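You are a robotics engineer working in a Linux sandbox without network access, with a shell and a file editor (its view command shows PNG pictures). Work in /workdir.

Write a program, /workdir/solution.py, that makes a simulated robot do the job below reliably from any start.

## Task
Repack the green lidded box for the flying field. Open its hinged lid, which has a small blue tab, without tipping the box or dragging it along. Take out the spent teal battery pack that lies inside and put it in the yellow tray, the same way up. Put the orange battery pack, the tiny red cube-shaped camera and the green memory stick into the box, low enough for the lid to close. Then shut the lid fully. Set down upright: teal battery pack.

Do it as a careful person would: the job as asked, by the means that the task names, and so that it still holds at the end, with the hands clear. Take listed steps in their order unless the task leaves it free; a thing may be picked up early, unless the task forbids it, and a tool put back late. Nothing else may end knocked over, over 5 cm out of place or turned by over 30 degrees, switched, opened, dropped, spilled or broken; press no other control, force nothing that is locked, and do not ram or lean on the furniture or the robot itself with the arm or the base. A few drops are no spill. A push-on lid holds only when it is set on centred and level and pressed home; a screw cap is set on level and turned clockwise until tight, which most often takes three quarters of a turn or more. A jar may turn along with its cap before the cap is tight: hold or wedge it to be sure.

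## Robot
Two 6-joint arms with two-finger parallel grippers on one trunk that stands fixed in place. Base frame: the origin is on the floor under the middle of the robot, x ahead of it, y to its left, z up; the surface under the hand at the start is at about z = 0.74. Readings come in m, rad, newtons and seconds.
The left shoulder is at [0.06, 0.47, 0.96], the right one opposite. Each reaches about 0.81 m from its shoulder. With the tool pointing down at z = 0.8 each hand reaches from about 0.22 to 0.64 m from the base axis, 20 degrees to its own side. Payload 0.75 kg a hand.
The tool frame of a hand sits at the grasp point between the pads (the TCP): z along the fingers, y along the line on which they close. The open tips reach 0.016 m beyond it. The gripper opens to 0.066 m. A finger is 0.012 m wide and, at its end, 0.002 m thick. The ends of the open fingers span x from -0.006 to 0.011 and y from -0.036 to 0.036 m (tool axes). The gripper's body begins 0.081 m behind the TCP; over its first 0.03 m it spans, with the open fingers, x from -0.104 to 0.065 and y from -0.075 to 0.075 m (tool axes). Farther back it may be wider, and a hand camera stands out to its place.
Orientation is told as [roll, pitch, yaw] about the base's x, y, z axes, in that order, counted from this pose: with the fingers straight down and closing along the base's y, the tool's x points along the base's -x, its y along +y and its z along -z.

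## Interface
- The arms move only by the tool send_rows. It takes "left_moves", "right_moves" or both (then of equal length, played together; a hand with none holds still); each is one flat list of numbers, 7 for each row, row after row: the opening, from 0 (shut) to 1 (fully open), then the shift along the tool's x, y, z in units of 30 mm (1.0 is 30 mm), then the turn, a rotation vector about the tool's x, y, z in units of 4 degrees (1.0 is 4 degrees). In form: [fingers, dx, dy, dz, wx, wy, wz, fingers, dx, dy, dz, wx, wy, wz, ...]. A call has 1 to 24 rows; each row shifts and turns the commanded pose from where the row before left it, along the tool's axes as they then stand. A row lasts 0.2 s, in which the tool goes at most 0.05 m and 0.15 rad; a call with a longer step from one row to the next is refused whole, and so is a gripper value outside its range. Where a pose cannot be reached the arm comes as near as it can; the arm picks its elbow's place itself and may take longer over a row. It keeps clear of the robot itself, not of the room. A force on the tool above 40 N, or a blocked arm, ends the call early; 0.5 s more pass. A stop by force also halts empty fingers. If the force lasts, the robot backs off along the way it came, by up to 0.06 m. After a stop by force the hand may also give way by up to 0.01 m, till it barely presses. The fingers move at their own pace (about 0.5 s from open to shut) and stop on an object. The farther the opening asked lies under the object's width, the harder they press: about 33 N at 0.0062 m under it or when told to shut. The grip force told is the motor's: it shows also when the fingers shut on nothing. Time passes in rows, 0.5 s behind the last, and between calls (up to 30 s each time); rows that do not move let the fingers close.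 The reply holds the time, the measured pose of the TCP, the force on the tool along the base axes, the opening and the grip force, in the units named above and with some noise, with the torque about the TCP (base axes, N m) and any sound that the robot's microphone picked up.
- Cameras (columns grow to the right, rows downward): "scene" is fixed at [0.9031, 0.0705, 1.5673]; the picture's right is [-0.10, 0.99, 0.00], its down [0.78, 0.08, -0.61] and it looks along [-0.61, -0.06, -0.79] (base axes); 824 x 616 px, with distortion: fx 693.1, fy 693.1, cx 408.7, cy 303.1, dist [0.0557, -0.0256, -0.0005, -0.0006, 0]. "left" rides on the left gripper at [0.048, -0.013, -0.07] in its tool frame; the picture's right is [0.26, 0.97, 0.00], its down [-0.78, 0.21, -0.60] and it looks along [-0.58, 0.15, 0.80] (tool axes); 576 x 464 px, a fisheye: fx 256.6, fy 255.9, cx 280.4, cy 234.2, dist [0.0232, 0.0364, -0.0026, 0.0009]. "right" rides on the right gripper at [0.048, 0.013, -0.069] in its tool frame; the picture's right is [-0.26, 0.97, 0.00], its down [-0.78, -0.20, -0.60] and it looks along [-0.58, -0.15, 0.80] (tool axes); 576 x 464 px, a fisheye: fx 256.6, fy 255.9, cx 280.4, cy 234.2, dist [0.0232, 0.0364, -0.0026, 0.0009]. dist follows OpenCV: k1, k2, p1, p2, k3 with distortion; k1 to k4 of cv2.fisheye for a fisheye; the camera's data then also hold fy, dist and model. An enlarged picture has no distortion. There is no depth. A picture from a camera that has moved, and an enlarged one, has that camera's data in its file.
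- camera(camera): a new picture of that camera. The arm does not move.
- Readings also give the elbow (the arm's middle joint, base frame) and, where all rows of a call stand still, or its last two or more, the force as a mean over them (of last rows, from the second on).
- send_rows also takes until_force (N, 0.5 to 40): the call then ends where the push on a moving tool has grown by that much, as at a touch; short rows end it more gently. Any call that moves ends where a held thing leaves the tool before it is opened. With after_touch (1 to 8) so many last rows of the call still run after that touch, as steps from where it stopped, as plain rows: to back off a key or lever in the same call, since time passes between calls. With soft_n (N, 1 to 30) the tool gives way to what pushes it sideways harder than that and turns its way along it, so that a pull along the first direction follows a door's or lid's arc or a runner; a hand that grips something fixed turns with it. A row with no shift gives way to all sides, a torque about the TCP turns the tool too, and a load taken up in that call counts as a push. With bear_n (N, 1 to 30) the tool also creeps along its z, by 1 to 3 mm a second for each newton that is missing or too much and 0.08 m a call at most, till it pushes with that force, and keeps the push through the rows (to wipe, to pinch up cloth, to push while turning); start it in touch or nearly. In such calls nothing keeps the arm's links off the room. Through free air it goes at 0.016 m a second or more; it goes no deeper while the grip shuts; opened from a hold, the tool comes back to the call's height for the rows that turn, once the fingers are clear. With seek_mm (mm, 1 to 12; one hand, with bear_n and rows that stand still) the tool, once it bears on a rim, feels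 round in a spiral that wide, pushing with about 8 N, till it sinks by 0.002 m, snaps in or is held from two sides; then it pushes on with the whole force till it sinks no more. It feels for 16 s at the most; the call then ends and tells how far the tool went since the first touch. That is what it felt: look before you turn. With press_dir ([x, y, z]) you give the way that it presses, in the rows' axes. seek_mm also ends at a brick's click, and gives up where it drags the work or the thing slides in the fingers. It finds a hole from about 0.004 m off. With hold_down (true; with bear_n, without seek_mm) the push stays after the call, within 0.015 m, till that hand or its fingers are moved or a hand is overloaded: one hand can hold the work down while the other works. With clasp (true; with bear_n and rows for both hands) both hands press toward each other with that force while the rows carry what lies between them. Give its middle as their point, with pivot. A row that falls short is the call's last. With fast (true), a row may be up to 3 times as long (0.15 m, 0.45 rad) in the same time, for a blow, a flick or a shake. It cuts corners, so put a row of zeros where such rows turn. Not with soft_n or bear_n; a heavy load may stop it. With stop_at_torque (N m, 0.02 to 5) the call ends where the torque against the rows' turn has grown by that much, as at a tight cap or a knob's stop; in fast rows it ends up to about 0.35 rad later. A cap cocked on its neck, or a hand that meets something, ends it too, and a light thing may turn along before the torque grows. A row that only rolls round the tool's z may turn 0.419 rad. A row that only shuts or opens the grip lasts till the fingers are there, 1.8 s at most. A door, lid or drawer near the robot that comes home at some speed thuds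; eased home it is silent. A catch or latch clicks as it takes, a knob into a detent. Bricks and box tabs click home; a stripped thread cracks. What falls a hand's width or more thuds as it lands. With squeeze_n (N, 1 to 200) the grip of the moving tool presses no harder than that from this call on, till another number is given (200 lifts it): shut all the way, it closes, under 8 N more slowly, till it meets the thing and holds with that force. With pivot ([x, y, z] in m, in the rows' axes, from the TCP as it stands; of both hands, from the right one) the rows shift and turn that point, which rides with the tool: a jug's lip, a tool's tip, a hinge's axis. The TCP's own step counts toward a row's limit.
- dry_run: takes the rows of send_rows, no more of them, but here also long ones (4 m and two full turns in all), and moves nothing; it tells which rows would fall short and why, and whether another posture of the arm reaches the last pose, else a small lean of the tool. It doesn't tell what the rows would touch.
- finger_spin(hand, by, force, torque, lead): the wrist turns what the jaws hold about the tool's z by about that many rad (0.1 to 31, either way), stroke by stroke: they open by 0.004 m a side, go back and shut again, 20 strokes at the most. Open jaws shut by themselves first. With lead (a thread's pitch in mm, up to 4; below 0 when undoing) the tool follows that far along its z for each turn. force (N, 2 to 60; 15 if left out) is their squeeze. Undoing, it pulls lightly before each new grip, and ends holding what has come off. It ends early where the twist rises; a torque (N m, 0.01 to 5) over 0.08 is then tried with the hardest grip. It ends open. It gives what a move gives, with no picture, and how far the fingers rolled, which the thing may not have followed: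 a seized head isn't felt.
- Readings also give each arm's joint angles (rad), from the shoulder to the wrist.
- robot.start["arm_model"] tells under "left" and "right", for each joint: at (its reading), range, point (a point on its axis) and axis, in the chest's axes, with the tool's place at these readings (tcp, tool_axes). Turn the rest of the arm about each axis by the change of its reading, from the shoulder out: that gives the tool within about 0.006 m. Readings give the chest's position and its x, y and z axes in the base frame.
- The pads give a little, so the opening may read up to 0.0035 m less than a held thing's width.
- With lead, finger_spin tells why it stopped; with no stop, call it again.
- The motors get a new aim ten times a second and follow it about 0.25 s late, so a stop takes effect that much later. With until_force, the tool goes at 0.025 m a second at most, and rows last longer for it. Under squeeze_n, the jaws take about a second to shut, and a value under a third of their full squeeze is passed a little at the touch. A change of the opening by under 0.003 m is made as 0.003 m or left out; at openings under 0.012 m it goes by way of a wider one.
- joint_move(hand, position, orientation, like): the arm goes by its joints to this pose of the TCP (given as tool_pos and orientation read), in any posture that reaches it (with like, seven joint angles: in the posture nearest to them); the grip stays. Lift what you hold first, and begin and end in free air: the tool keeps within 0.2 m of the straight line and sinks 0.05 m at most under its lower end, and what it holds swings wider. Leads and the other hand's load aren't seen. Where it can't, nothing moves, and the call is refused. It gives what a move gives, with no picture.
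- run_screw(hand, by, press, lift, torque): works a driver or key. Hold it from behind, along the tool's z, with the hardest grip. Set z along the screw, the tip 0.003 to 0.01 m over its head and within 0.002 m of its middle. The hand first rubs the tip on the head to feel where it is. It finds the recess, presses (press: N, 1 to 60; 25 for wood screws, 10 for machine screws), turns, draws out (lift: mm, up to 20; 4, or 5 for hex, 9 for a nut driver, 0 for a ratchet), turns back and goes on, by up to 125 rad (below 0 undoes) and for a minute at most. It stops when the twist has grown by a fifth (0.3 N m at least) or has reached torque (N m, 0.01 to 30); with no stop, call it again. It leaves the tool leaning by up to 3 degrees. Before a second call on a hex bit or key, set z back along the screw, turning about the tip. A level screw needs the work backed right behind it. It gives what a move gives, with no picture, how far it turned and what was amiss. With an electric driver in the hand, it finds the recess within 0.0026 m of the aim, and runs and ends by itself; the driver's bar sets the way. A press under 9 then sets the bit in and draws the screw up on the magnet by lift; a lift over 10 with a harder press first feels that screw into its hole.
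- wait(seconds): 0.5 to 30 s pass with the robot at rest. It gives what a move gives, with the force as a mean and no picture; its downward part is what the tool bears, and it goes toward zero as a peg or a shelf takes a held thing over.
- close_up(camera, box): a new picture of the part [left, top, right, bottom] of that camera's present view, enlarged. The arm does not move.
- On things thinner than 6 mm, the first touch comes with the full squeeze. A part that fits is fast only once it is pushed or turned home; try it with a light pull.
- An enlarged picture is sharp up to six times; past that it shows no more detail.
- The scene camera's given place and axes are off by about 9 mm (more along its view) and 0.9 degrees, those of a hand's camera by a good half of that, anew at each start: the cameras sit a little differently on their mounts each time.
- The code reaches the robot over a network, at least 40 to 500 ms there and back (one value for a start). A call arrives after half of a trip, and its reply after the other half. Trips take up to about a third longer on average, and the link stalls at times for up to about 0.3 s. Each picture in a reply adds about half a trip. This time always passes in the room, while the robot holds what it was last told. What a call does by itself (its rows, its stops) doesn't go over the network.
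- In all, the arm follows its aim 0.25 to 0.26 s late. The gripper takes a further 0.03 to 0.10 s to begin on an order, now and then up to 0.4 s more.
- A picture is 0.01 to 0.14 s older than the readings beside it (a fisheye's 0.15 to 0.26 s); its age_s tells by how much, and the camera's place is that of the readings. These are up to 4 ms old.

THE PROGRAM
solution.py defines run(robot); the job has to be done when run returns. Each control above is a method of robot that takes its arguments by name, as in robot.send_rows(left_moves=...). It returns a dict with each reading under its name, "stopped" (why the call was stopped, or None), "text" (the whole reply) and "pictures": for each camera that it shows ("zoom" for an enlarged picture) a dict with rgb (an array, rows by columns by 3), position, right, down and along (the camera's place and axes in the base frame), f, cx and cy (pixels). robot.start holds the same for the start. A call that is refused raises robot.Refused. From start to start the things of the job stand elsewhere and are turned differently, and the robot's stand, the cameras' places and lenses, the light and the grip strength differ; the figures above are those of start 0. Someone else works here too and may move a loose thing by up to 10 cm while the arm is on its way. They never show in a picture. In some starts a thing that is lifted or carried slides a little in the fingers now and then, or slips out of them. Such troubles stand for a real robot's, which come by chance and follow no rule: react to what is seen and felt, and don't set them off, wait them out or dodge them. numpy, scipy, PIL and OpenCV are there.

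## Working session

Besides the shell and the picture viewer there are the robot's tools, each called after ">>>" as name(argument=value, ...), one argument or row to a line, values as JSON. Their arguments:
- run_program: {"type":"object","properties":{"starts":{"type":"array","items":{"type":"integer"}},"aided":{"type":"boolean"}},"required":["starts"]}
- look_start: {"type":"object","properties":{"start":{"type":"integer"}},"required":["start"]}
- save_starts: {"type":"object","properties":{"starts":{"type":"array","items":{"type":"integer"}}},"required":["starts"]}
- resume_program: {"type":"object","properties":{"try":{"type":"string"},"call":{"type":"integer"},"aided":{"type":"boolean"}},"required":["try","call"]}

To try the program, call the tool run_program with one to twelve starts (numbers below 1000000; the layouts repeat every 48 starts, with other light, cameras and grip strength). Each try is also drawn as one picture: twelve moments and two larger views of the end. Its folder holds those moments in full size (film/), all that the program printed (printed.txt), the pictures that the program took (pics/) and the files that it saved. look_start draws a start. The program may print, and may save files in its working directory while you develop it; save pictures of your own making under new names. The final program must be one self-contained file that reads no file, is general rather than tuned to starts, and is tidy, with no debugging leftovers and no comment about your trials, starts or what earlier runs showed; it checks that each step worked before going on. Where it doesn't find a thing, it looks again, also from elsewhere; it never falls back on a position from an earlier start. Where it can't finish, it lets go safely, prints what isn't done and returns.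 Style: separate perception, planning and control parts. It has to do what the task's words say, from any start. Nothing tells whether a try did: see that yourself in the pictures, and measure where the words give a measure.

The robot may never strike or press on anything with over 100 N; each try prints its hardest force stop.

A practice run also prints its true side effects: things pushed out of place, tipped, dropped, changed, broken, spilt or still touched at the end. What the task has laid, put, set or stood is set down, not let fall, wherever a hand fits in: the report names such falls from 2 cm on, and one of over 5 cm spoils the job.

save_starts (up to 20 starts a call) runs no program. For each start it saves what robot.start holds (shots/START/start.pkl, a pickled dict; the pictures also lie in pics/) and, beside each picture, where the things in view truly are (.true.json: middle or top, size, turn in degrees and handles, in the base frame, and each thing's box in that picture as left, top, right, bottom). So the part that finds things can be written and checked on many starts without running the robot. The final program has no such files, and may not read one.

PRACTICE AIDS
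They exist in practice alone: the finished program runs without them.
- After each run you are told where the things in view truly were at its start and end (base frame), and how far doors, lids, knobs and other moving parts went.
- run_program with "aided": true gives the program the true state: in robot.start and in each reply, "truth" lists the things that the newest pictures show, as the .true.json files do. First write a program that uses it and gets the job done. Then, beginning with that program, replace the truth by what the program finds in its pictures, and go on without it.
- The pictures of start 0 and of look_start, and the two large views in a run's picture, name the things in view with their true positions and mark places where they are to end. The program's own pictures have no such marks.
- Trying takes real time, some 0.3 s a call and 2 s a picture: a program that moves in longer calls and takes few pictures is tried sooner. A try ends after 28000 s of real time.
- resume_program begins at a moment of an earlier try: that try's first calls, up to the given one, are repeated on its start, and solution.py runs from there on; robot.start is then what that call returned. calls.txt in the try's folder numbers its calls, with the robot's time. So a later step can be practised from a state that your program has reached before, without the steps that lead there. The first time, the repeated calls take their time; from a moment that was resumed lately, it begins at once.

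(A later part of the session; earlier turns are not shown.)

```bash
cd /workdir && cat src/c_planning.py
```

```text
# ----------------------------------------------------------------------------
# Planning
# ----------------------------------------------------------------------------

OPEN_WIDTH = 0.066
TIP = np.array([0.004, 0.0, 0.016])
LID_AJAR, LID_HALF_OPEN, LID_OPEN = rad(1.3), rad(58), rad(105)


def filled(low, high, radius):
    """Balls (x, y, z, radius) that fill a block."""
    lines = [np.linspace(a + 0.75 * radius, b - 0.75 * radius, max(2, round((b - a) / (1.5 * radius))))
             for a, b in zip(low, high)]
    return np.column_stack(grid(*lines, [radius]))


HAND_BODY = np.vstack([filled([-0.024, -0.076, -0.112], [0.024, 0.076, -0.078], 0.013),
                       filled([0.024, -0.028, -0.09], [0.066, 0.028, -0.063], 0.013),
                       filled([-0.122, -0.03, -0.15], [-0.03, 0.03, -0.098], 0.018),
                       [[-0.005, 0.0, z, 0.045] for z in (-0.135, -0.17, -0.2)]])


def hand_balls(width):
    """The hand at this opening as balls in the tool frame."""
    back, across, side = grid([0.0, 0.005, 0.011, 0.018, 0.027, 0.037, 0.048, 0.062, 0.076], [0, 0.5, 1], [-1, 1])
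    radius = np.minimum(0.001 + 0.16 * back, 0.011)
    low, high = -0.001 - 0.42 * back + radius, 0.009 + 0.28 * back - radius
    x = np.maximum(low, -0.018) * (1 - across) + np.minimum(high, 0.018) * across
    fingers = np.column_stack([x, side * (width / 2 + np.minimum(0.24 * back, 0.013)), TIP[2] - back, radius])
    return np.vstack([fingers, HAND_BODY])


def arm_balls(model, path, local):
    """Centres of the balls of the hand (`local`) and the arm for each joint vector of a path, and their radii."""
    elbow, wrist, tcp, tool = model.links(np.reshape(path, (-1, 6)))
    hand = tcp[:, None] + local[:, :3] @ np.swapaxes(tool, 1, 2)
    fore, upper = np.linspace(elbow, wrist, 6, axis=1), np.linspace(elbow, model.kin.shoulder, 6, axis=1)[:, 1:3]
    return np.concatenate([hand, fore, upper], 1), np.r_[local[:, 3], [0.045] * 8]


class Block:
    """An obstacle between two corners in a frame of its own; with `wall`, an open container."""

    def __init__(self, origin, axes, low, high, wall=None):
        self.middle, self.axes, self.wall = origin + axes @ np.add(low, high) / 2, axes, wall
        self.half = np.subtract(high, low) / 2
        self.extent = abs(axes) @ self.half

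    def distance(self, points):
        beyond = abs((points - self.middle) @ self.axes) - self.half
        side = np.maximum(beyond[:, 0], beyond[:, 1])
        np.maximum(beyond, 0, out=beyond)
        if self.wall:
            beyond[:, 0] += np.maximum(-side - self.wall, 0)
        return np.sqrt(np.einsum("ij,ij->i", beyond, beyond))


class Obstacles:
    """What an arm must keep clear of: the table, the robot's stand, the things, clutter and the other arm."""

    NEAR = 0.04
    WHOLE_HAND = np.array([[0, 0, -0.02, 0.05], [0, 0, -0.09, 0.085], [-0.07, 0, -0.125, 0.07]])

    def __init__(self, things, clutter, postures):
        self.things, self.clutter, self.postures = things, clutter, postures
        self.blocks = [Block(np.zeros(3), np.eye(3), [-0.2, -0.6, 0.7], [0.182, 0.6, 0.835]),
                       Block(np.zeros(3), np.eye(3), [-0.12, -0.04, 0.8], [-0.02, 0.04, 1.8])]
        for name, thing in things.items():
            x, y, z = thing.shape.size * [0.5, 0.5, 1]
            if name == "box":
                self.blocks += [Block(thing.hinge, thing.lid_axes, [-x, -0.161, 0], [x, 0.003, 0.004]),
                                Block(thing.hinge, thing.lid_axes, [-0.015, -0.172, -0.001], [0.015, -0.16, 0.005])]
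                z = BOX_HEIGHT
            hollow = name == "tray" or name == "box" and thing.pose[3] > 0.5
            self.blocks.append(Block(thing.origin, thing.axes, [-x, -y, 0], [x, y, z], 0.004 if hollow else None))
        self.arms = {model: arm_balls(model, q, self.WHOLE_HAND) for model, q in postures.items()}

    def changed(self, **things):
        """The same with these things elsewhere, or (None) left out."""
        things = {name: thing for name, thing in {**self.things, **things}.items() if thing is not None}
        return Obstacles(things, self.clutter, self.postures)

    def with_lid(self, angle):
        box = self.things["box"]
        return self.changed(box=Placed(box.shape, [*box.pose[:3], angle]))

    def clearance(self, model, path, balls, sink=0.0):
        """For each joint vector the least gap to an obstacle (up to NEAR), and the least height over clutter.
        The table counts as lower by `sink`."""
        centres, radii = arm_balls(model, path, balls)
        above = centres[..., 2] - radii - TABLE_Z
        gap = np.minimum((above + sink).min(1), self.NEAR)
        low, high = centres.min(0) - radii[:, None] - self.NEAR, centres.max(0) + radii[:, None] + self.NEAR
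        for block in self.blocks:
            near = np.all((low < block.middle + block.extent) & (high > block.middle - block.extent), 1)
            if near.any():
                distance = block.distance(centres[:, near].reshape(-1, 3)).reshape(len(centres), -1)
                gap = np.minimum(gap, (distance - radii[near]).min(1))
        for other, ((spots,), sizes) in self.arms.items():
            for spot, size in zip(spots, sizes + 0.02) if other is not model else ():
                near = np.all((low < spot + size) & (high > spot - size), 1)
                if near.any():
                    gap = np.minimum(gap, (np.linalg.norm(centres[:, near] - spot, axis=2) - radii[near]).min(1) - size)
        heights = self.clutter.height_at(centres)
        return gap, np.where(heights > 0, above - heights, 1.0).min(1)

    def cost(self, model, path, balls, least=0.001):
        """How awkward each joint vector is near the table: tight, over clutter, stretched or near a joint's limit.
        Infinite if it is out of reach or nearer than `least` to an obstacle."""
        path = np.reshape(path, (-1, 6))
        cost, usable = np.full(len(path), np.inf), np.flatnonzero(np.isfinite(path).all(1))
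        if len(usable) > 30:
            usable = usable[self.clearance(model, path[usable], balls[::7], sink=0.016)[0] > least]
        if len(usable):
            q = path[usable]
            gap, over = self.clearance(model, q, balls, sink=0.016)
            span = np.linalg.norm(model.links(q)[1] - model.kin.shoulder, axis=1)
            strains = [(0.013 - gap) / 0.005, np.minimum(0.005 - over, 0.02) / 0.007, (span - 0.525) / 0.022,
                       (0.45 - q[:, 4]) / 0.2, (abs(q[:, 5]) - 2.7) / 0.3, (abs(q[:, 3]) - 1.5) / 0.5]
            cost[usable] = np.where((gap > least) & (span < 0.601), (np.maximum(strains, 0) ** 2).sum(0), np.inf)
        return cost


def joint_line(begin, end, step=0.012):
    """Joint vectors from begin (left out) to end, with the hand moving about `step` from one to the next."""
    travel = abs(end - begin) @ [0.55, 0.55, 0.4, 0.2, 0.2, 0.1]
    return np.linspace(begin, end, int(travel / step / 1.5) + 2)[1:]


def route(obstacles, model, begin, end, balls):
    """Corners of a free joint path from begin to end, or None."""
    random = np.random.default_rng(0)
    ends = np.array([begin, end])
    end_gaps, end_overs = obstacles.clearance(model, ends, balls)
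    positions, tools = model.pose(ends)

    def free(corners, margin, heed_clutter):
        path = np.vstack([joint_line(a, b) for a, b in zip([begin, *corners], corners)])
        gap, over = obstacles.clearance(model, path, balls)
        away = 0.25 * np.linalg.norm(model.pose(path)[0][:, None] - positions, axis=2)
        return (np.all(gap > np.minimum(margin, (end_gaps - 0.003 + away).min(1))) and
                (not heed_clutter or np.all(over > np.minimum(0.01, (end_overs - 0.01 + away).min(1)))))

    def retreats(index):
        shifts = [height * Z + back * unit((model.kin.shoulder - positions[index]) * [1, 1, 0]) + along * tools[index, :, 2]
                  for height, back, along in zip(*grid([0.0, 0.05, 0.12, 0.2], [0.0, 0.06, 0.15], [0.0, -0.05]))]
        found = model.solve(positions[index] + np.array(shifts), tools[index])
        return [q for q in found if np.all(abs(q - ends[index]) < 1.2)] or [ends[index]]

    firsts, lasts = retreats(0), retreats(1)
    options = [[end]] + [[first, last, end] for first in firsts for last in lasts]
    for _ in range(120):
        first, last = firsts[random.integers(len(firsts))], lasts[random.integers(len(lasts))]
        middle = first + random.uniform(0, 1, 6) * (last - first) + random.normal(0, 0.25, 6) * [1, 1, 1, 0, 1, 0]
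        if np.all((middle > model.kin.low + 0.1) & (middle < model.kin.high - 0.1)) and middle[4] > 0.3:
            options.append([first, middle, last, end])
    options.sort(key=lambda corners: np.linalg.norm(np.diff([begin, *corners], axis=0) * [3, 3, 2, 1, 1, 0.5], axis=1).sum())
    for margin, heed_clutter in ((0.025, True), (0.012, False)):
        for corners in options[:1] + options[1:40:3] + options[40::5]:
            if free(corners, margin, heed_clutter):
                return corners
    return None


def rest_joints(model):
    """A posture off to the arm's own side, out of the way of the other arm and the scene camera."""
    return np.array([-0.25 * np.sign(model.kin.shoulder[1]), -0.2, 1.75, 0.0, 1.5, 0.0])


def viewpoints(obstacles, model, target, distance, near):
    """Postures from which the hand's camera sees a point from about this distance, those like `near` first."""
    heading, tilt, spin = grid(rad(np.arange(0, 360, 30)), rad([0, 15, 30, 45]), rad(np.arange(0, 360, 45)))
    tools = rot_z(heading) @ rot_y(tilt) @ rot_z(spin) @ DOWN
    sight = tools @ unit([-0.15, 0.0, 1.0])
    q = model.solve(target - distance * sight - tools @ [0.048, 0.0, -0.07], tools)
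    cost = obstacles.cost(model, q, hand_balls(OPEN_WIDTH), least=0.03) + (tilt / rad(35)) ** 2
    cost += np.nan_to_num(((q - near) ** 2).sum(1))
    return [q[i] for i in np.argsort(cost) if np.isfinite(cost[i])]


def way_out(obstacles, model, q, height, loads):
    """The best straight path up and away from q, and its cost, for a hand that is each of `loads` (balls) on it."""
    position, tool = model.pose(q)
    best = None, np.inf
    for direction, price in ((unit(Z - tool[:, 2]), 0.0), (Z, 0.1), (-tool[:, 2], 0.2), (unit(0.5 * Z - tool[:, 2] + 0.4 * unit(model.kin.shoulder - position)), 0.5)):
        path = model.line(q, position + direction * height / direction[2], step=0.012) if price < best[1] else None
        if path is not None:
            cost = price + max(obstacles.cost(model, [q, *path], balls).max() for balls in loads)
            best = min(best, (np.vstack([q, path]), cost), key=lambda option: option[1])
    return best


class Grip:
    """How a thing may be taken. Styles: height of the fingertips, play of the open jaws, price. The hand may
    lean across the thing or be skewed (degrees), and lie off its middle; it may be set down with a tilt."""

    def __init__(self, styles, leans, skews, offsets, tilts):
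        self.styles, self.offsets = np.array(styles), offsets
        self.leans, self.skews, self.tilts = (sorted({*angles, *np.negative(angles)}) for angles in (leans, skews, tilts))


GRIPS = {
    "teal pack": Grip([(0.018, 0.022, 0), (0.026, 0.014, 1.5)], [0, 8], [0, 12, 24, 36], [0, -0.015, 0.015], [0]),
    "orange pack": Grip([(0.013, 0.022, 0), (0.016, 0.012, 1), (0.025, 0.01, 3)],
                        [0, 6, 12], [0, 12, 24], [0, -0.015, 0.015], [0, 10]),
    "camera": Grip([(0.003, 0.018, 0), (0.006, 0.01, 1.2)], [0, 8, 16, 24], [0, 12], [0], [0, 12, 24]),
    "stick": Grip([(0.0012, 0.016, 0), (0.0012, 0.009, 1.2)], [0, 6, 12], [0, 12, 24, 36], [0, -0.008, 0.008], [0, 10, 20]),
}


class Grasp:
    """A thing's place in the hand, and the path up from where the hand takes it."""

    def __init__(self, name, model, choice, opening, origin, axes):
        self.name, self.model, self.choice, self.opening = name, model, choice, opening
        self.origin, self.axes, self.width = origin, axes, SHAPES[name].size[1]
        x, y, z = SHAPES[name].size * [0.5, 0.5, 1]
        points = np.column_stack(grid(np.linspace(-x, x, 7), [-y, 0, y], [0, z / 2, z]))
        self.balls = np.vstack([hand_balls(self.width), np.c_[origin + points @ axes.T, np.zeros(len(points))]])
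        self.corners = origin + block([-x, -y, 0], [x, y, z]) @ axes.T
        self.path, self.cost = None, np.inf

    def thing(self, q, floor):
        """The thing as it stands when the hand lets go of it at q."""
        position, tool = self.model.pose(q)
        heading = tool @ self.axes[:, 0]
        pose = [*(position + tool @ self.origin)[:2], np.arctan2(heading[1], heading[0]), 0.0]
        return Placed(SHAPES[self.name], pose, floor)


def lift_height(floor):
    """Out of the box a thing has to rise over the rim; from the table a little less will do."""
    return BOX_HEIGHT + 0.02 if floor > TABLE_Z + TRAY_FLOOR else 0.06


def cheapest(obstacles, model, q, prices, balls, least, count=500):
    """Indices of the usable joint vectors among those of lowest price, with their whole cost, best first."""
    reached = np.flatnonzero(np.isfinite(q).all(1) & np.isfinite(prices))
    reached = reached[np.argsort(prices[reached])]
    indices, costs = np.zeros(0, int), np.zeros(0)
    for first in range(0, len(reached), count):
        batch = reached[first:first + count]
        if len(costs) > 40 and np.sort(costs)[40] < prices[batch[0]]:
            break
        cost = prices[batch] + obstacles.cost(model, q[batch], balls, least)
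        indices, costs = np.r_[indices, batch[np.isfinite(cost)]], np.r_[costs, cost[np.isfinite(cost)]]
    return indices[np.argsort(costs)], np.sort(costs)


def grasps(obstacles, name, model, like=None):
    """The best way for this arm to take a thing at each pitch of the hand, best first; with `like`,
    that grasp alone if it still fits."""
    thing, grip = obstacles.things[name], GRIPS[name]
    choices = np.array(grid([0, 180], np.arange(-50, 51, 10), grip.leans, grip.skews, grip.offsets,
                            range(len(grip.styles)))) if like is None else like.choice[:, None]
    flip, pitch, lean, skew, offset, style = choices
    tip_height, play, price = grip.styles[style.astype(int)].T
    price = price + (pitch / 40) ** 2 + (1.7 * lean / max(grip.leans)) ** 2 + (skew / 18) ** 2 + (offset / 0.016) ** 2
    axes = rot_z(thing.pose[2] + rad(skew))
    tools = axes @ rot_x(rad(lean)) @ rot_y(rad(pitch)) @ rot_z(rad(flip)) @ DOWN
    width = thing.shape.size[1] / np.cos(rad(skew)) + 0.012 * np.tan(rad(abs(skew)))
    opening = np.minimum(np.round((width + play) / 0.002) * 0.002, OPEN_WIDTH)
    height = tip_height + 0.005 * abs(tools[:, 2, 0]) + opening / 2 * abs(tools[:, 2, 1])
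    middles = thing.point(offset[:, None] * X)
    positions = middles + height[:, None] * Z - tools @ TIP
    q = model.solve(positions, tools)
    others, cost = obstacles.changed(**{name: None}), price.copy()
    for value in np.unique(opening):
        cost[opening == value] += others.cost(model, q[opening == value], hand_balls(value))
    found, tries = {}, {}
    for i in np.argsort(cost)[:np.isfinite(cost).sum()]:
        kind = flip[i], pitch[i]
        tries[kind] = tries.get(kind, 0) + 1
        if tries[kind] > 4 or kind in found and found[kind].cost < cost[i] + 1:
            continue
        origin = middles[i] - offset[i] * axes[i, :, 0] - positions[i]
        grasp = Grasp(name, model, choices[:, i], opening[i], origin @ tools[i], tools[i].T @ axes[i])
        grasp.path, rest = way_out(others, model, q[i], lift_height(thing.floor), [hand_balls(opening[i]), grasp.balls])
        grasp.cost = price[i] + rest
        if grasp.cost < (found[kind].cost if kind in found else np.inf):
            found[kind] = grasp
    return sorted(found.values(), key=lambda grasp: grasp.cost)


class Spots:
    """Places where a thing may be set down: points on one floor, yaws, and a price for each."""

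    def __init__(self, points, yaws, prices, upright=False):
        self.points, self.yaws, self.prices, self.upright = points, yaws, prices, upright
        self.floor = points[0, 2]


def spots_in_tray(tray):
    x, y, yaw = grid([0, -0.01, 0.01], [0, -0.01, 0.01], rad(np.arange(0, 360, 15)))
    points = tray.point(np.c_[x, y, 0 * x + TRAY_FLOOR])
    return Spots(points, tray.pose[2] + yaw, (x ** 2 + y ** 2) / 0.012 ** 2 + np.sin(yaw) ** 2, upright=True)


def spots_in_box(box, name, waiting, shoulders):
    """While other things are `waiting`, a spot costs by the share of the floor within easy reach that it takes up."""
    x, y = grid(np.linspace(-0.09, 0.09, 13), np.linspace(-0.054, 0.054, 7))
    points = box.point(np.c_[x, y, 0 * x + BOX_FLOOR])
    front = min(shoulders, key=lambda shoulder: box.local(shoulder)[1])
    ease = np.clip((0.69 - np.linalg.norm((points - front)[:, :2], axis=1)) / 0.08, 0.01, 1)
    taken = np.exp(-(np.linalg.norm(points[:, None] - points, axis=2) / (SHAPES[name].size[0] / 2 + 0.025)) ** 2)
    index, yaw = grid(range(len(points)), rad(np.arange(0, 360, 15)))
    price = 12 * min(waiting, 2) * (taken @ ease) / ease.sum()
    return Spots(points[index], box.pose[2] + yaw, price[index] - price.min() + 0.2 * np.sin(2 * yaw) ** 2)


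def spots_on_table(obstacles, name, shoulder):
    """Bare places with room round them where a thing lies handy for the arm at this shoulder."""
    clutter, size = obstacles.clutter, SHAPES[name].size
    bare = ndimage.binary_closing(clutter.bare & (clutter.heights == 0), iterations=2)
    points = clutter.feet[::3, ::3][ndimage.distance_transform_edt(bare)[::3, ::3] * clutter.CELL > size[1] / 2]
    room = points[:, 0] - 0.17
    for other, thing in obstacles.things.items():
        if other != name:
            beyond = np.maximum(abs(thing.local(points)[:, :2]) - thing.shape.size[:2] / 2, 0)
            room = np.minimum(room, np.linalg.norm(beyond, axis=1))
    reach = points - shoulder
    price = (np.maximum(np.hypot(reach[:, 0], reach[:, 1]) - 0.52, 0) / 0.04) ** 2
    price += (np.maximum(0.065 - room, 0) / 0.015) ** 2 + (points[:, 1] / 0.15) ** 2
    index, yaw = grid(np.argsort(price)[:70], rad(np.arange(0, 360, 15)))
    askew = np.sin(yaw - np.arctan2(reach[index, 1], reach[index, 0])) ** 2
    return Spots(points[index], yaw, price[index] + 2 * askew, upright=True)


def placings(obstacles, grasp, spots, count=1):
    """The best ways to set a held thing down, each as the path up from there and its cost."""
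    model, others, size = grasp.model, obstacles.changed(**{grasp.name: None}), SHAPES[grasp.name].size
    index, tilt = grid(range(len(spots.yaws)), rad([0] if spots.upright else GRIPS[grasp.name].tilts))
    tools = rot_z(spots.yaws[index]) @ rot_y(tilt) @ grasp.axes.T
    foot = SHAPES[grasp.name].parts[0].high[0] * abs(np.sin(tilt))
    q = model.solve(spots.points[index] + foot[:, None] * Z - tools @ grasp.origin, tools)
    loads = [grasp.balls, hand_balls(release_width(grasp))]
    price = spots.prices[index] + (foot / 0.004) ** 2 + ((q[:, 5] - grasp.path[0, 5]) / 4) ** 2
    indices, _ = cheapest(others, model, q, price, np.vstack([loads[0][len(loads[1]):], loads[1]]), 0.004)
    found, used = [], []
    for i in indices[:30 * count]:
        if all(np.linalg.norm(spots.points[index[i]] - point) > 0.02 for point in used) or count == 1:
            path, rest = way_out(others, model, q[i], lift_height(spots.floor), loads)
            if path is not None:
                found.append((path, price[i] + rest))
                used.append(spots.points[index[i]])
        if len(found) == count + 2:
            break
    return sorted(found, key=lambda placing: placing[1])[:count]


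def release_width(grasp):
    return grasp.width + 0.011


class Transfer:
    """A grasp, and the spots to which it is to take a thing; `staged` if these are only on the way."""

    def __init__(self, grasp, spots, cost, staged=False):
        self.grasp, self.spots, self.cost, self.staged = grasp, spots, cost, staged


def direct_transfer(obstacles, options, spots_for):
    """Of these grasps, the one that serves best to take a thing and set it on one of the spots."""
    best = Transfer(None, None, np.inf)
    for grasp in sorted(options, key=lambda grasp: grasp.cost):
        if grasp.cost + 1.5 > best.cost:
            break
        spots = spots_for(grasp.model)
        for _, cost in placings(obstacles, grasp, spots):
            if grasp.cost + cost < best.cost:
                best = Transfer(grasp, spots, grasp.cost + cost)
    return best


def staged_transfer(obstacles, later, options, models, spots_for):
    """The best move of a thing to a spot on the table from which, among the `later` obstacles, it can go on."""
    best = Transfer(None, None, np.inf)
    for second in sorted(models, key=lambda model: np.linalg.norm(spots_for(model).points - model.kin.shoulder, axis=1).mean()):
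        if not options or best.grasp:
            break
        name = options[0].name
        first = direct_transfer(obstacles, options, lambda _: spots_on_table(obstacles, name, second.kin.shoulder))
        for path, cost in placings(obstacles, first.grasp, first.spots, 3) if first.grasp else []:
            thing = first.grasp.thing(path[0], TABLE_Z)
            then = later.changed(**{name: thing})
            cost += first.grasp.cost + direct_transfer(then, grasps(then, name, second), spots_for).cost
            if cost < best.cost:
                spot = Spots(thing.origin[None], thing.pose[2:3], np.zeros(1), upright=True)
                best = Transfer(first.grasp, spot, cost, staged=True)
            if best.cost < first.cost + 6:
                break
    return best


def best_transfer(obstacles, name, models, spots_for):
    """The next move that brings a thing to one of the spots: at one go or, where that is awkward, by a stage."""
    options = [grasp for model in models for grasp in grasps(obstacles, name, model)]
    direct = direct_transfer(obstacles, options, spots_for)
    if direct.cost < 8 + min([grasp.cost for grasp in options], default=0):
        return direct
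    staged = staged_transfer(obstacles, obstacles, options, models, spots_for)
    return staged if staged.cost + 4 < direct.cost else direct


def early_transfer(obstacles, name, models, spots_for):
    """The move, if one is needed before the box is opened, of a thing that the open lid would shield."""
    later = obstacles.with_lid(LID_OPEN)
    shielded = min([grasp.cost for model in models for grasp in grasps(later, name, model)], default=np.inf)
    options = [grasp for model in models for grasp in grasps(obstacles, name, model)] if shielded > 6 else []
    return staged_transfer(obstacles, later, [grasp for grasp in options if grasp.cost < shielded - 3], models, spots_for)


class Brace:
    """A hand set against a long wall of the box: the tool's point that touches, and its pose in the box's frame."""

    def __init__(self, model, opening, tip, point, tool, price):
        self.model, self.opening, self.price = model, opening, price
        self.tip, self.point, self.tool = np.array(tip), np.array(point), tool
        self.inward, self.end = -np.sign(point[1]) * Y, np.sign(point[0])

    def joints(self, box, gap=0.0, rise=0.0):
        """The joints with the hand off the wall, or higher."""
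        tool = box.axes @ self.tool
        return self.model.solve(box.point(self.point - gap * self.inward + rise * Z) - tool @ self.tip, tool)

    def approach(self, box):
        return np.array([self.joints(box, gap, rise) for gap, rise in ((0.06, 0.06), (0.018, 0.0), (0.003, 0.0))])


PRY_OPENING, PRY_ROLL = 0.046, rad(19)


def catch_braces(obstacles, models):
    """The hands' places for undoing the catch, and their cost. The front hand has one fingertip just under the
    seam of the lid and the other lower, under the tab; the rear hand pushes against it."""
    box, others = obstacles.things["box"], obstacles.changed(box=None)
    front, rear = sorted(models, key=lambda model: box.local(model.kin.shoulder)[1])
    end = np.sign(box.local(front.kin.shoulder)[0])
    fronts, rears = [], []
    for tilt in (40, 44, 48, 52, 56):
        tool = rot_z(end * rad(3)) @ rot_x(rad(tilt)) @ rot_z(rad(-90)) @ DOWN @ rot_z(-end * PRY_ROLL)
        fronts.append(Brace(front, PRY_OPENING, [0.009, end * (PRY_OPENING / 2 + 0.001), 0.016],
                            [end * (PRY_OPENING + 0.006), -BOX_HALF[1], 0.064], tool, ((tilt - 48) / 8) ** 2))
    for tilt, flip, yaw in zip(*grid([30, 36, 42, 50, 58, 66], [0, 180], [0, 15, 30, 45])):
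        tool = rot_z(-end * rad(yaw)) @ rot_x(rad(-tilt)) @ rot_z(rad(flip - 90)) @ DOWN
        rears.append(Brace(rear, 0.0 if yaw else OPEN_WIDTH, [0.009 if flip else -0.001, 0.0, 0.016],
                           [end * (0.048 if yaw else 0.04), BOX_HALF[1], 0.062], tool,
                           ((tilt - 44) / 12) ** 2 + (yaw / 35) ** 2 + bool(yaw) + flip / 360))

    def cost(brace):
        path = [*brace.approach(box), brace.joints(box, -0.004)]
        return brace.price + others.cost(brace.model, path, hand_balls(brace.opening)).max()

    front, rear = min(fronts, key=cost), min(rears, key=cost)
    return front, rear, cost(front) + cost(rear)


class Stroke:
    """A path on which shut fingertips lead the lid: its first and last poses are clear of the lid."""

    def __init__(self, model, path, cost):
        self.model, self.path, self.cost = model, path, cost


def lid_stroke(obstacles, models, angles, tracks, facing, spread):
    """The best stroke through these angles of the lid. Each track gives the fingertips' place at each angle, in
    the coordinates of the shut box, and a price. The fingers point within `spread` of `facing` (same axes)."""
    box = obstacles.things["box"]
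    lids = [Placed(box.shape, [*box.pose[:3], angle]) for angle in angles]
    scenes = [obstacles.with_lid(max(angle, 0.0)) for angle in angles]
    heading, tilt, spin = grid(rad(np.arange(0, 360, 15)), rad([8, 20, 32, 44, 52, 60, 70, 80, 90]), rad([0, 90, 180, 270]))
    tools = rot_z(heading) @ rot_y(tilt) @ rot_z(spin) @ DOWN
    balls = hand_balls(0.0)
    balls = balls[balls[:, 2] < -0.015]

    def clear_of(lid, point, axes):
        away = unit(-axes[..., 2] - 0.3 * np.sign(facing[2]) * lid.lid_axes[:, 2])
        return lid.lid_point(point) + 0.035 * away - axes @ TIP

    def ends(model, point, index):
        askew = np.arccos(np.clip(tools[:, :, 2] @ lids[index].lid_axes @ unit(facing), -1, 1))
        q = model.solve(lids[index].lid_point(point) - tools @ TIP, tools)
        price = np.where(askew < spread, 2 * (askew / spread) ** 2, np.inf)
        chosen, cost = (values[:80] for values in cheapest(scenes[index], model, q, price, balls, 0.004, count=150))
        off = model.solve(clear_of(lids[index], point, tools[chosen]), tools[chosen])
        return tools[chosen], q[chosen], cost + scenes[index].cost(model, off, balls)

    def stroke(model, track, first, last):
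        axes = turn(np.linspace(0, 1, len(angles))[:, None] * turn_vector(last @ first.T)) @ first
        positions = np.array([lid.lid_point(point) for lid, point in zip(lids, track)]) - axes @ TIP
        path = model.through(np.vstack([clear_of(lids[0], track[0], first), positions, clear_of(lids[-1], track[-1], last)]),
                             np.array([first, *axes, last]))
        if path is None:
            return Stroke(model, None, np.inf)
        return Stroke(model, path, max(scene.cost(model, q, balls)[0] for scene, q in zip(scenes, path[1:])))

    options = []
    for model in models:
        for track, price in tracks:
            (firsts, q0, cost0), (lasts, q1, cost1) = ends(model, track[0], 0), ends(model, track[-1], -1)
            swing = np.arccos(np.clip((np.einsum("aij,bij->ab", firsts, lasts) - 1) / 2, -1, 1))
            cost = price + cost0[:, None] + cost1 + 2 * swing ** 2 + 0.2 * ((q0[:, None] - q1) ** 2).sum(2)
            for a, b in zip(*np.unravel_index(np.argsort(cost, None)[:8], cost.shape)):
                options.append((cost[a, b], model, track, firsts[a], lasts[b]))
    best = Stroke(None, None, np.inf)
    for cost, *option in sorted(options, key=lambda option: option[0])[:40]:
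        if cost + 0.5 < best.cost:
            found = stroke(*option)
            found.cost += cost
            best = min(best, found, key=lambda stroke: stroke.cost)
    return best


def lifting_stroke(obstacles, models):
    """From under the tab to half open."""
    box = obstacles.things["box"]
    models = [min(models, key=lambda model: box.local(model.kin.shoulder)[1])]
    angles = np.linspace(box.pose[3] - rad(10), LID_HALF_OPEN, 18)
    radius = np.interp(angles, rad([3, 35]), [0.167, 0.148])
    tracks = [(HINGE + np.c_[0 * radius, -radius, 0 * radius - 0.004], 0.0)]
    return lid_stroke(obstacles, models, angles, tracks, [0, 1, 0.3], rad(68))


def pushing_stroke(obstacles, models, target):
    """From the lid's present angle to the target, on its inner face to open it or on its outer face to shut it."""
    box = obstacles.things["box"]
    way = np.sign(target - box.pose[3])
    angles = np.linspace(box.pose[3], target, int(abs(target - box.pose[3]) / rad(5)) + 2)
    end = np.sign(box.local(models[0].kin.shoulder)[0])
    tracks = [(np.tile(HINGE + [end * along, -radius, 0.0015 - 0.004 * way], (len(angles), 1)),
               (along / 0.09) ** 2 + (0.148 - radius) / 0.01)
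              for along, radius in zip(*grid([0.0, 0.05, 0.1], [0.148, 0.12] if target else [0.148]))]
    return lid_stroke(obstacles, models, angles, tracks, way * Z, rad(68 if target else 55))
```

```bash
cd /workdir && cat dev/harness.py && grep -n "catch\|clamp\|below" runs/036_start8/log.txt | sed -n 1,42p | cut -c1-230
```

```text
# ---- development harness ----
import pickle as _pk, time as _tm, traceback as _tb
np.set_printoptions(suppress=True, linewidth=250, precision=1)
_LOG = open('log.txt', 'w', buffering=1)
_TXT = open('texts.txt', 'w', buffering=1)
_print = print
def print(*a, **k): _print(*a, file=_LOG)
_S = dict(truth={}, events=[], calls=0, last=None, worker=None)
_NM = {'box':'battery safe','tray':'yellow reject tray','orange pack':'orange','teal pack':'teal','camera':'mini camera','stick':'memory stick'}
def _note(reply):
    for t in reply.get('truth') or []:
        n = t['name']
        if n == 'battery pack': n = 'teal' if max(t['size'][2], sorted(t['size'])[1]) > 0.041 else 'orange'
        _S['truth'][n] = t
def _state():
    T = _S['truth']
    if 'battery safe' not in T: return ''
    b = T['battery safe']; _S.setdefault('b0', np.array(b['centre']))
    return 'box %s y%.0f t%.0f lid %.1f' % ((np.array(b['centre']) - _S['b0']) * 1e3, b['yaw'], b['tilt'], T.get('battery safe lid', {}).get('now', -1))
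def trace(*a):
    r = _S['last']
    print('[%d]' % _S['calls'], *a, '|', *(['F', np.array(r['right_wrist_force']).round(), np.array(r['left_wrist_force']).round()] if r and a[0] in ('catch','press') else []), _state())
class _Spy:
    def __init__(s, robot): s.r, s.start, s.Refused = robot, robot.start, robot.Refused; _note(s.start)
    def __getattr__(s, k):
        def f(**kw):
            _S['calls'] += 1
            r = getattr(s.r, k)(**kw); _note(r)
            if 'left_tool_pos' in r:
                _S['last'] = r; _print('[%d]' % _S['calls'], k, r['text'], file=_TXT)
                x = [l for l in r['text'].split('\n') if l and not l.startswith(('left', 'right', 'chest', 't:', 'stops so far'))]
                if x or r['stopped']: print('[%d]' % _S['calls'], '!!', (r['stopped'] or '')[:110], x if not r['stopped'] else [l for l in x if r['stopped'] not in l], np.array(r['right_wrist_force']).round(), np.array(r['left_wrist_force']).round(), _state())
            return r
        return f
def _c(x): return x.side if isinstance(x, ArmModel) else dict(held=x.name, side=x.model.side, corners=x.corners, origin=x.origin, axes=x.axes) if isinstance(x, Grasp) else x
def _wrap(name):
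    old = getattr(World, name)
    def f(self, *a, **k):
        out = old(self, *a, **k)
        _S['events'].append((name, [_c(x) for x in a], {n: _c(x) for n, x in k.items()}, dict(_S['truth']), _S['calls']))
        if name == 'observe':
            T = _S['truth']; s = ''
            for n in out.found:
                if n == 'seam': s += ' seam'; continue
                p = self[n].pose; t = T.get(_NM[n])
                if t is None: s += ' %s(%.0f,%.0f,%.0f)' % (n[:3], p[0]*1e3, p[1]*1e3, np.degrees(p[2])); continue
                c = np.array(t['centre'][:2]); y = rad(t['yaw'])
                if n == 'camera': y -= np.pi / 2; c = c - 0.0055 * np.array([np.cos(y), np.sin(y)])
                s += ' %s(%.0f,%.0f,%.0f)' % (n[:3], *(p[:2] - c) * 1e3, np.degrees(wrap(p[2] - y, 2*np.pi if n in ('box','camera') else np.pi)))
                if n == 'box': s += 'lid%.1f/%.1f' % (np.degrees(p[3]), T.get('battery safe lid', {}).get('now', -1))
            print('[%d]' % _S['calls'], 'see', a[1].side if len(a) > 1 and a[1] else 'scene', s)
        return out
    setattr(World, name, f)
for _n in ('observe', 'below_seam', 'disturb', 'expect', 'forget'): _wrap(_n)
_run = run
def run(robot):
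    t0 = _tm.time()
    try: _run(_Spy(robot))
    except Exception: _tb.print_exc(file=_LOG); _print(_tb.format_exc()[-300:])
    print('calls', _S['calls'], 'real %.0f' % (_tm.time() - t0), 'sim', _S['last'] and _S['last']['t'], _state())
    st = {k: v for k, v in robot.start.items() if k != 'pictures'}
    _pk.dump((st, _S['events']), open('events.pkl', 'wb'))
12:[36] clamp 6 0.0 | box [0. 0. 0.] y0 t0 lid -0.0
13:[37] catch 63.0 [-50.1 -83.2  63.1] 53.3 [-40.3  83.5  61.5] A [ -5.3 -97.5] | F [ 0. -6. -3.] [ 3.  4. -2.] box [0. 0. 0.] y0 t0 lid -0.0
14:[37] clamp 12 0.0 | box [0. 0. 0.] y0 t0 lid -0.0
15:[38] catch 63.1 [-49.9 -82.9  63.5] 53.8 [-40.3  83.3  61.9] A [ -5.1 -97.1] | F [ -0. -13.  -0.] [ 4.  9. -2.] box [0. 0. 0.] y0 t0 lid -0.0
16:[39] below 7.0 | box [0. 0. 0.] y0 t0 lid -0.0
17:[40] catch 66.0 [-49.8 -83.   66.7] 55.9 [-40.3  83.2  62.1] A [ -5.4 -97.5] | F [ -4. -13.  -0.] [ 4.  9. -2.] box [0. 0. 0.] y0 t0 lid -0.0
18:[41] below 4.2 | box [0. 0. 0.] y0 t0 lid -0.0
19:[42] catch 68.9 [-50.2 -83.1  68.6] 57.2 [-40.3  83.2  62.1] A [ -6.  -97.6] | F [ -1. -12.  -2.] [ 4. 10. -1.] box [0. 0. 0.] y0 t0 lid -0.0
20:[43] below 2.5 | box [0. 0. 0.] y0 t0 lid -0.0
21:[44] catch 70.3 [-49.6 -82.6  70.5] 58.5 [-40.3  83.4  62.1] A [ -5.5 -97.4] | F [  3. -10.  -2.] [ 4. 10. -1.] box [0. 0. 0.] y0 t0 lid 0.1
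22:[45] below -0.5 | box [0. 0. 0.] y0 t0 lid 0.0
23:[46] catch 71.8 [-50.1 -82.3  71.4] 59.1 [-40.4  83.4  62.1] A [ -6.1 -97.1] | F [ -1. -11.  -1.] [ 4. 10. -2.] box [0. 0. 0.] y0 t0 lid 0.1
24:[47] below -1.3 | box [0. 0. 0.] y0 t0 lid 0.1
25:[48] catch 73.2 [-49.4 -82.2  73.9] 61.0 [-40.4  83.5  62.2] A [ -5.6 -97. ] | F [ -1. -11.  -1.] [ 3. 10. -1.] box [ 0. -1.  2.] y0 t1 lid 0.1
26:[49] below -0.8 | box [ 0. -1.  2.] y0 t1 lid 0.1
27:[50] catch 70.1 [-49.2 -82.6  71.5] 59.3 [-40.7  83.   62.4] A [ -5.2 -97.5] | F [  5. -12.  -1.] [-6. 14.  0.] box [ 0. -1.  0.] y0 t0 lid 0.1
28:[50] clamp 25.0 6 | box [ 0. -1.  0.] y0 t0 lid 0.1
29:[51] catch 71.5 [-49.8 -82.4  71. ] 59.1 [-41.3  82.4  62.8] A [ -5.6 -96.9] | F [ -1. -23.   3.] [ 3. 21.  0.] box [ 0. -1.  0.] y0 t0 lid 0.0
30:[52] below -1.5 | box [ 0. -1.  0.] y0 t0 lid 0.0
31:[53] catch 71.5 [-50.2 -82.5  70.9] 61.3 [-41.4  82.2  63. ] A [ -4.8 -94.6] | F [  3. -23.   2.] [ 4. 21. -1.] box [ 0. -1.  0.] y0 t0 lid 0.1
32:[54] catch 71.5 [-49.9 -82.5  70.9] 62.9 [-41.4  82.3  63. ] A [ -3.8 -93.2] | F [  6. -22.   4.] [ 3. 22.  0.] box [ 0. -1.  0.] y0 t0 lid 0.1
33:[55] catch 71.4 [-50.1 -82.6  70.9] 64.0 [-41.4  82.2  63.1] A [ -3.6 -92.2] | F [  2. -24.   3.] [ 3. 21. -0.] box [ 0. -1.  0.] y0 t0 lid 0.1
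34:[56] catch 71.4 [-50.1 -82.5  70.9] 65.4 [-41.4  82.2  63.1] A [ -3.2 -90.8] | F [  2. -24.   4.] [ 3. 23. -1.] box [ 0. -1.  0.] y-1 t0 lid 0.1
35:[57] catch 71.4 [-50.2 -82.6  71. ] 66.0 [-41.5  82.2  63.1] A [ -3.1 -90.2] | F [  1. -24.   3.] [ 4. 22. -0.] box [ 0. -1.  0.] y-1 t0 lid 0.1
36:[58] catch 71.4 [-49.5 -82.2  71.5] 67.3 [-40.9  82.8  63.2] A [ -2.2 -89.2] | F [  6. -22.   3.] [ 3. 22. -0.] box [0. 0. 1.] y0 t1 lid 0.1
37:[59] catch 71.4 [-48.8 -81.3  72.6] 69.2 [-40.3  83.7  63.2] A [ -1.4 -87.7] | F [  8. -22.   4.] [ 3. 23. -1.] box [1. 1. 3.] y1 t1 lid 0.2
38:[60] catch 71.3 [-47.8 -81.1  73.1] 70.5 [-39.4  84.6  63.1] A [ -0.2 -87.1] | F [  8. -21.   3.] [ 4. 23.  1.] box [1. 2. 4.] y1 t2 lid 0.2
39:[61] catch 71.3 [-48.  -82.4  72. ] 71.7 [-39.4  84.2  63.4] A [ -0.2 -86.3] | F [  3. -21.   3.] [ 3. 22.  0.] box [0. 1. 3.] y1 t2 lid 0.0
40:[62] catch 71.3 [-48.1 -83.   71.7] 72.3 [-39.3  84.3  63.4] A [ -0.2 -86. ] | F [ -0. -23.   2.] [ 4. 23. -1.] box [0. 1. 3.] y2 t2 lid 0.0
41:[62] clamp 10.0 2.4000000000000004 | box [0. 1. 3.] y2 t2 lid 0.0
42:[63] catch 71.7 [-47.1 -83.4  71.7] 71.9 [-39.5  83.6  63.8] A [  0.7 -87. ] | F [ 1. -8. -2.] [-0.  9. -2.] box [0. 0. 3.] y2 t2 lid 0.0
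43:[63] clamp 0.0 0.0 | box [0. 0. 3.] y2 t2 lid 0.0
44:[64] catch 71.7 [-47.1 -83.8  71.5] 71.6 [-38.9  83.6  64.8] A [  0.8 -87.5] | F [-4. -1. -1.] [ 1. -1. -1.] box [0. 0. 3.] y2 t2 lid 0.0
51:[85] clamp 6 0.0 | box [-1.  0.  0.] y1 t0 lid -0.0
52:[86] catch 61.800000000000004 [-50.4 -83.5  62.2] 52.4 [-39.5  83.8  60.7] A [ -5.6 -97.9] | F [-3. -6. -1.] [-3.  7. -1.] box [-1.  0.  0.] y1 t0 lid -0.0
53:[86] clamp 12 0.0 | box [-1.  0.  0.] y1 t0 lid -0.0
54:[87] catch 62.199999999999996 [-50.4 -83.   62.8] 53.1 [-39.4  83.6  61. ] A [ -5.6 -97.2] | F [ -1. -13.  -0.] [-1. 13. -1.] box [-1.  0.  0.] y1 t0 lid -0.0
55:[88] below 7.7 | box [-1.  0.  0.] y1 t0 lid -0.0
56:[89] catch 65.10000000000001 [-50.2 -83.1  66.2] 55.5 [-39.3  83.7  61.2] A [ -5.7 -97.5] | F [ -3. -13.   0.] [-1. 12. -1.] box [-1.  0.  0.] y1 t0 lid -0.0
57:[90] below 4.7 | box [-1.  0.  0.] y1 t0 lid -0.0
58:[91] catch 68.0 [-50.2 -83.1  68.1] 56.8 [-39.   83.9  61.4] A [ -5.9 -97.6] | F [ -3. -11.  -0.] [-0. 13.  1.] box [-1.  0.  0.] y1 t0 lid -0.0
59:[92] below 2.7 | box [-1.  0.  0.] y1 t0 lid -0.0
```

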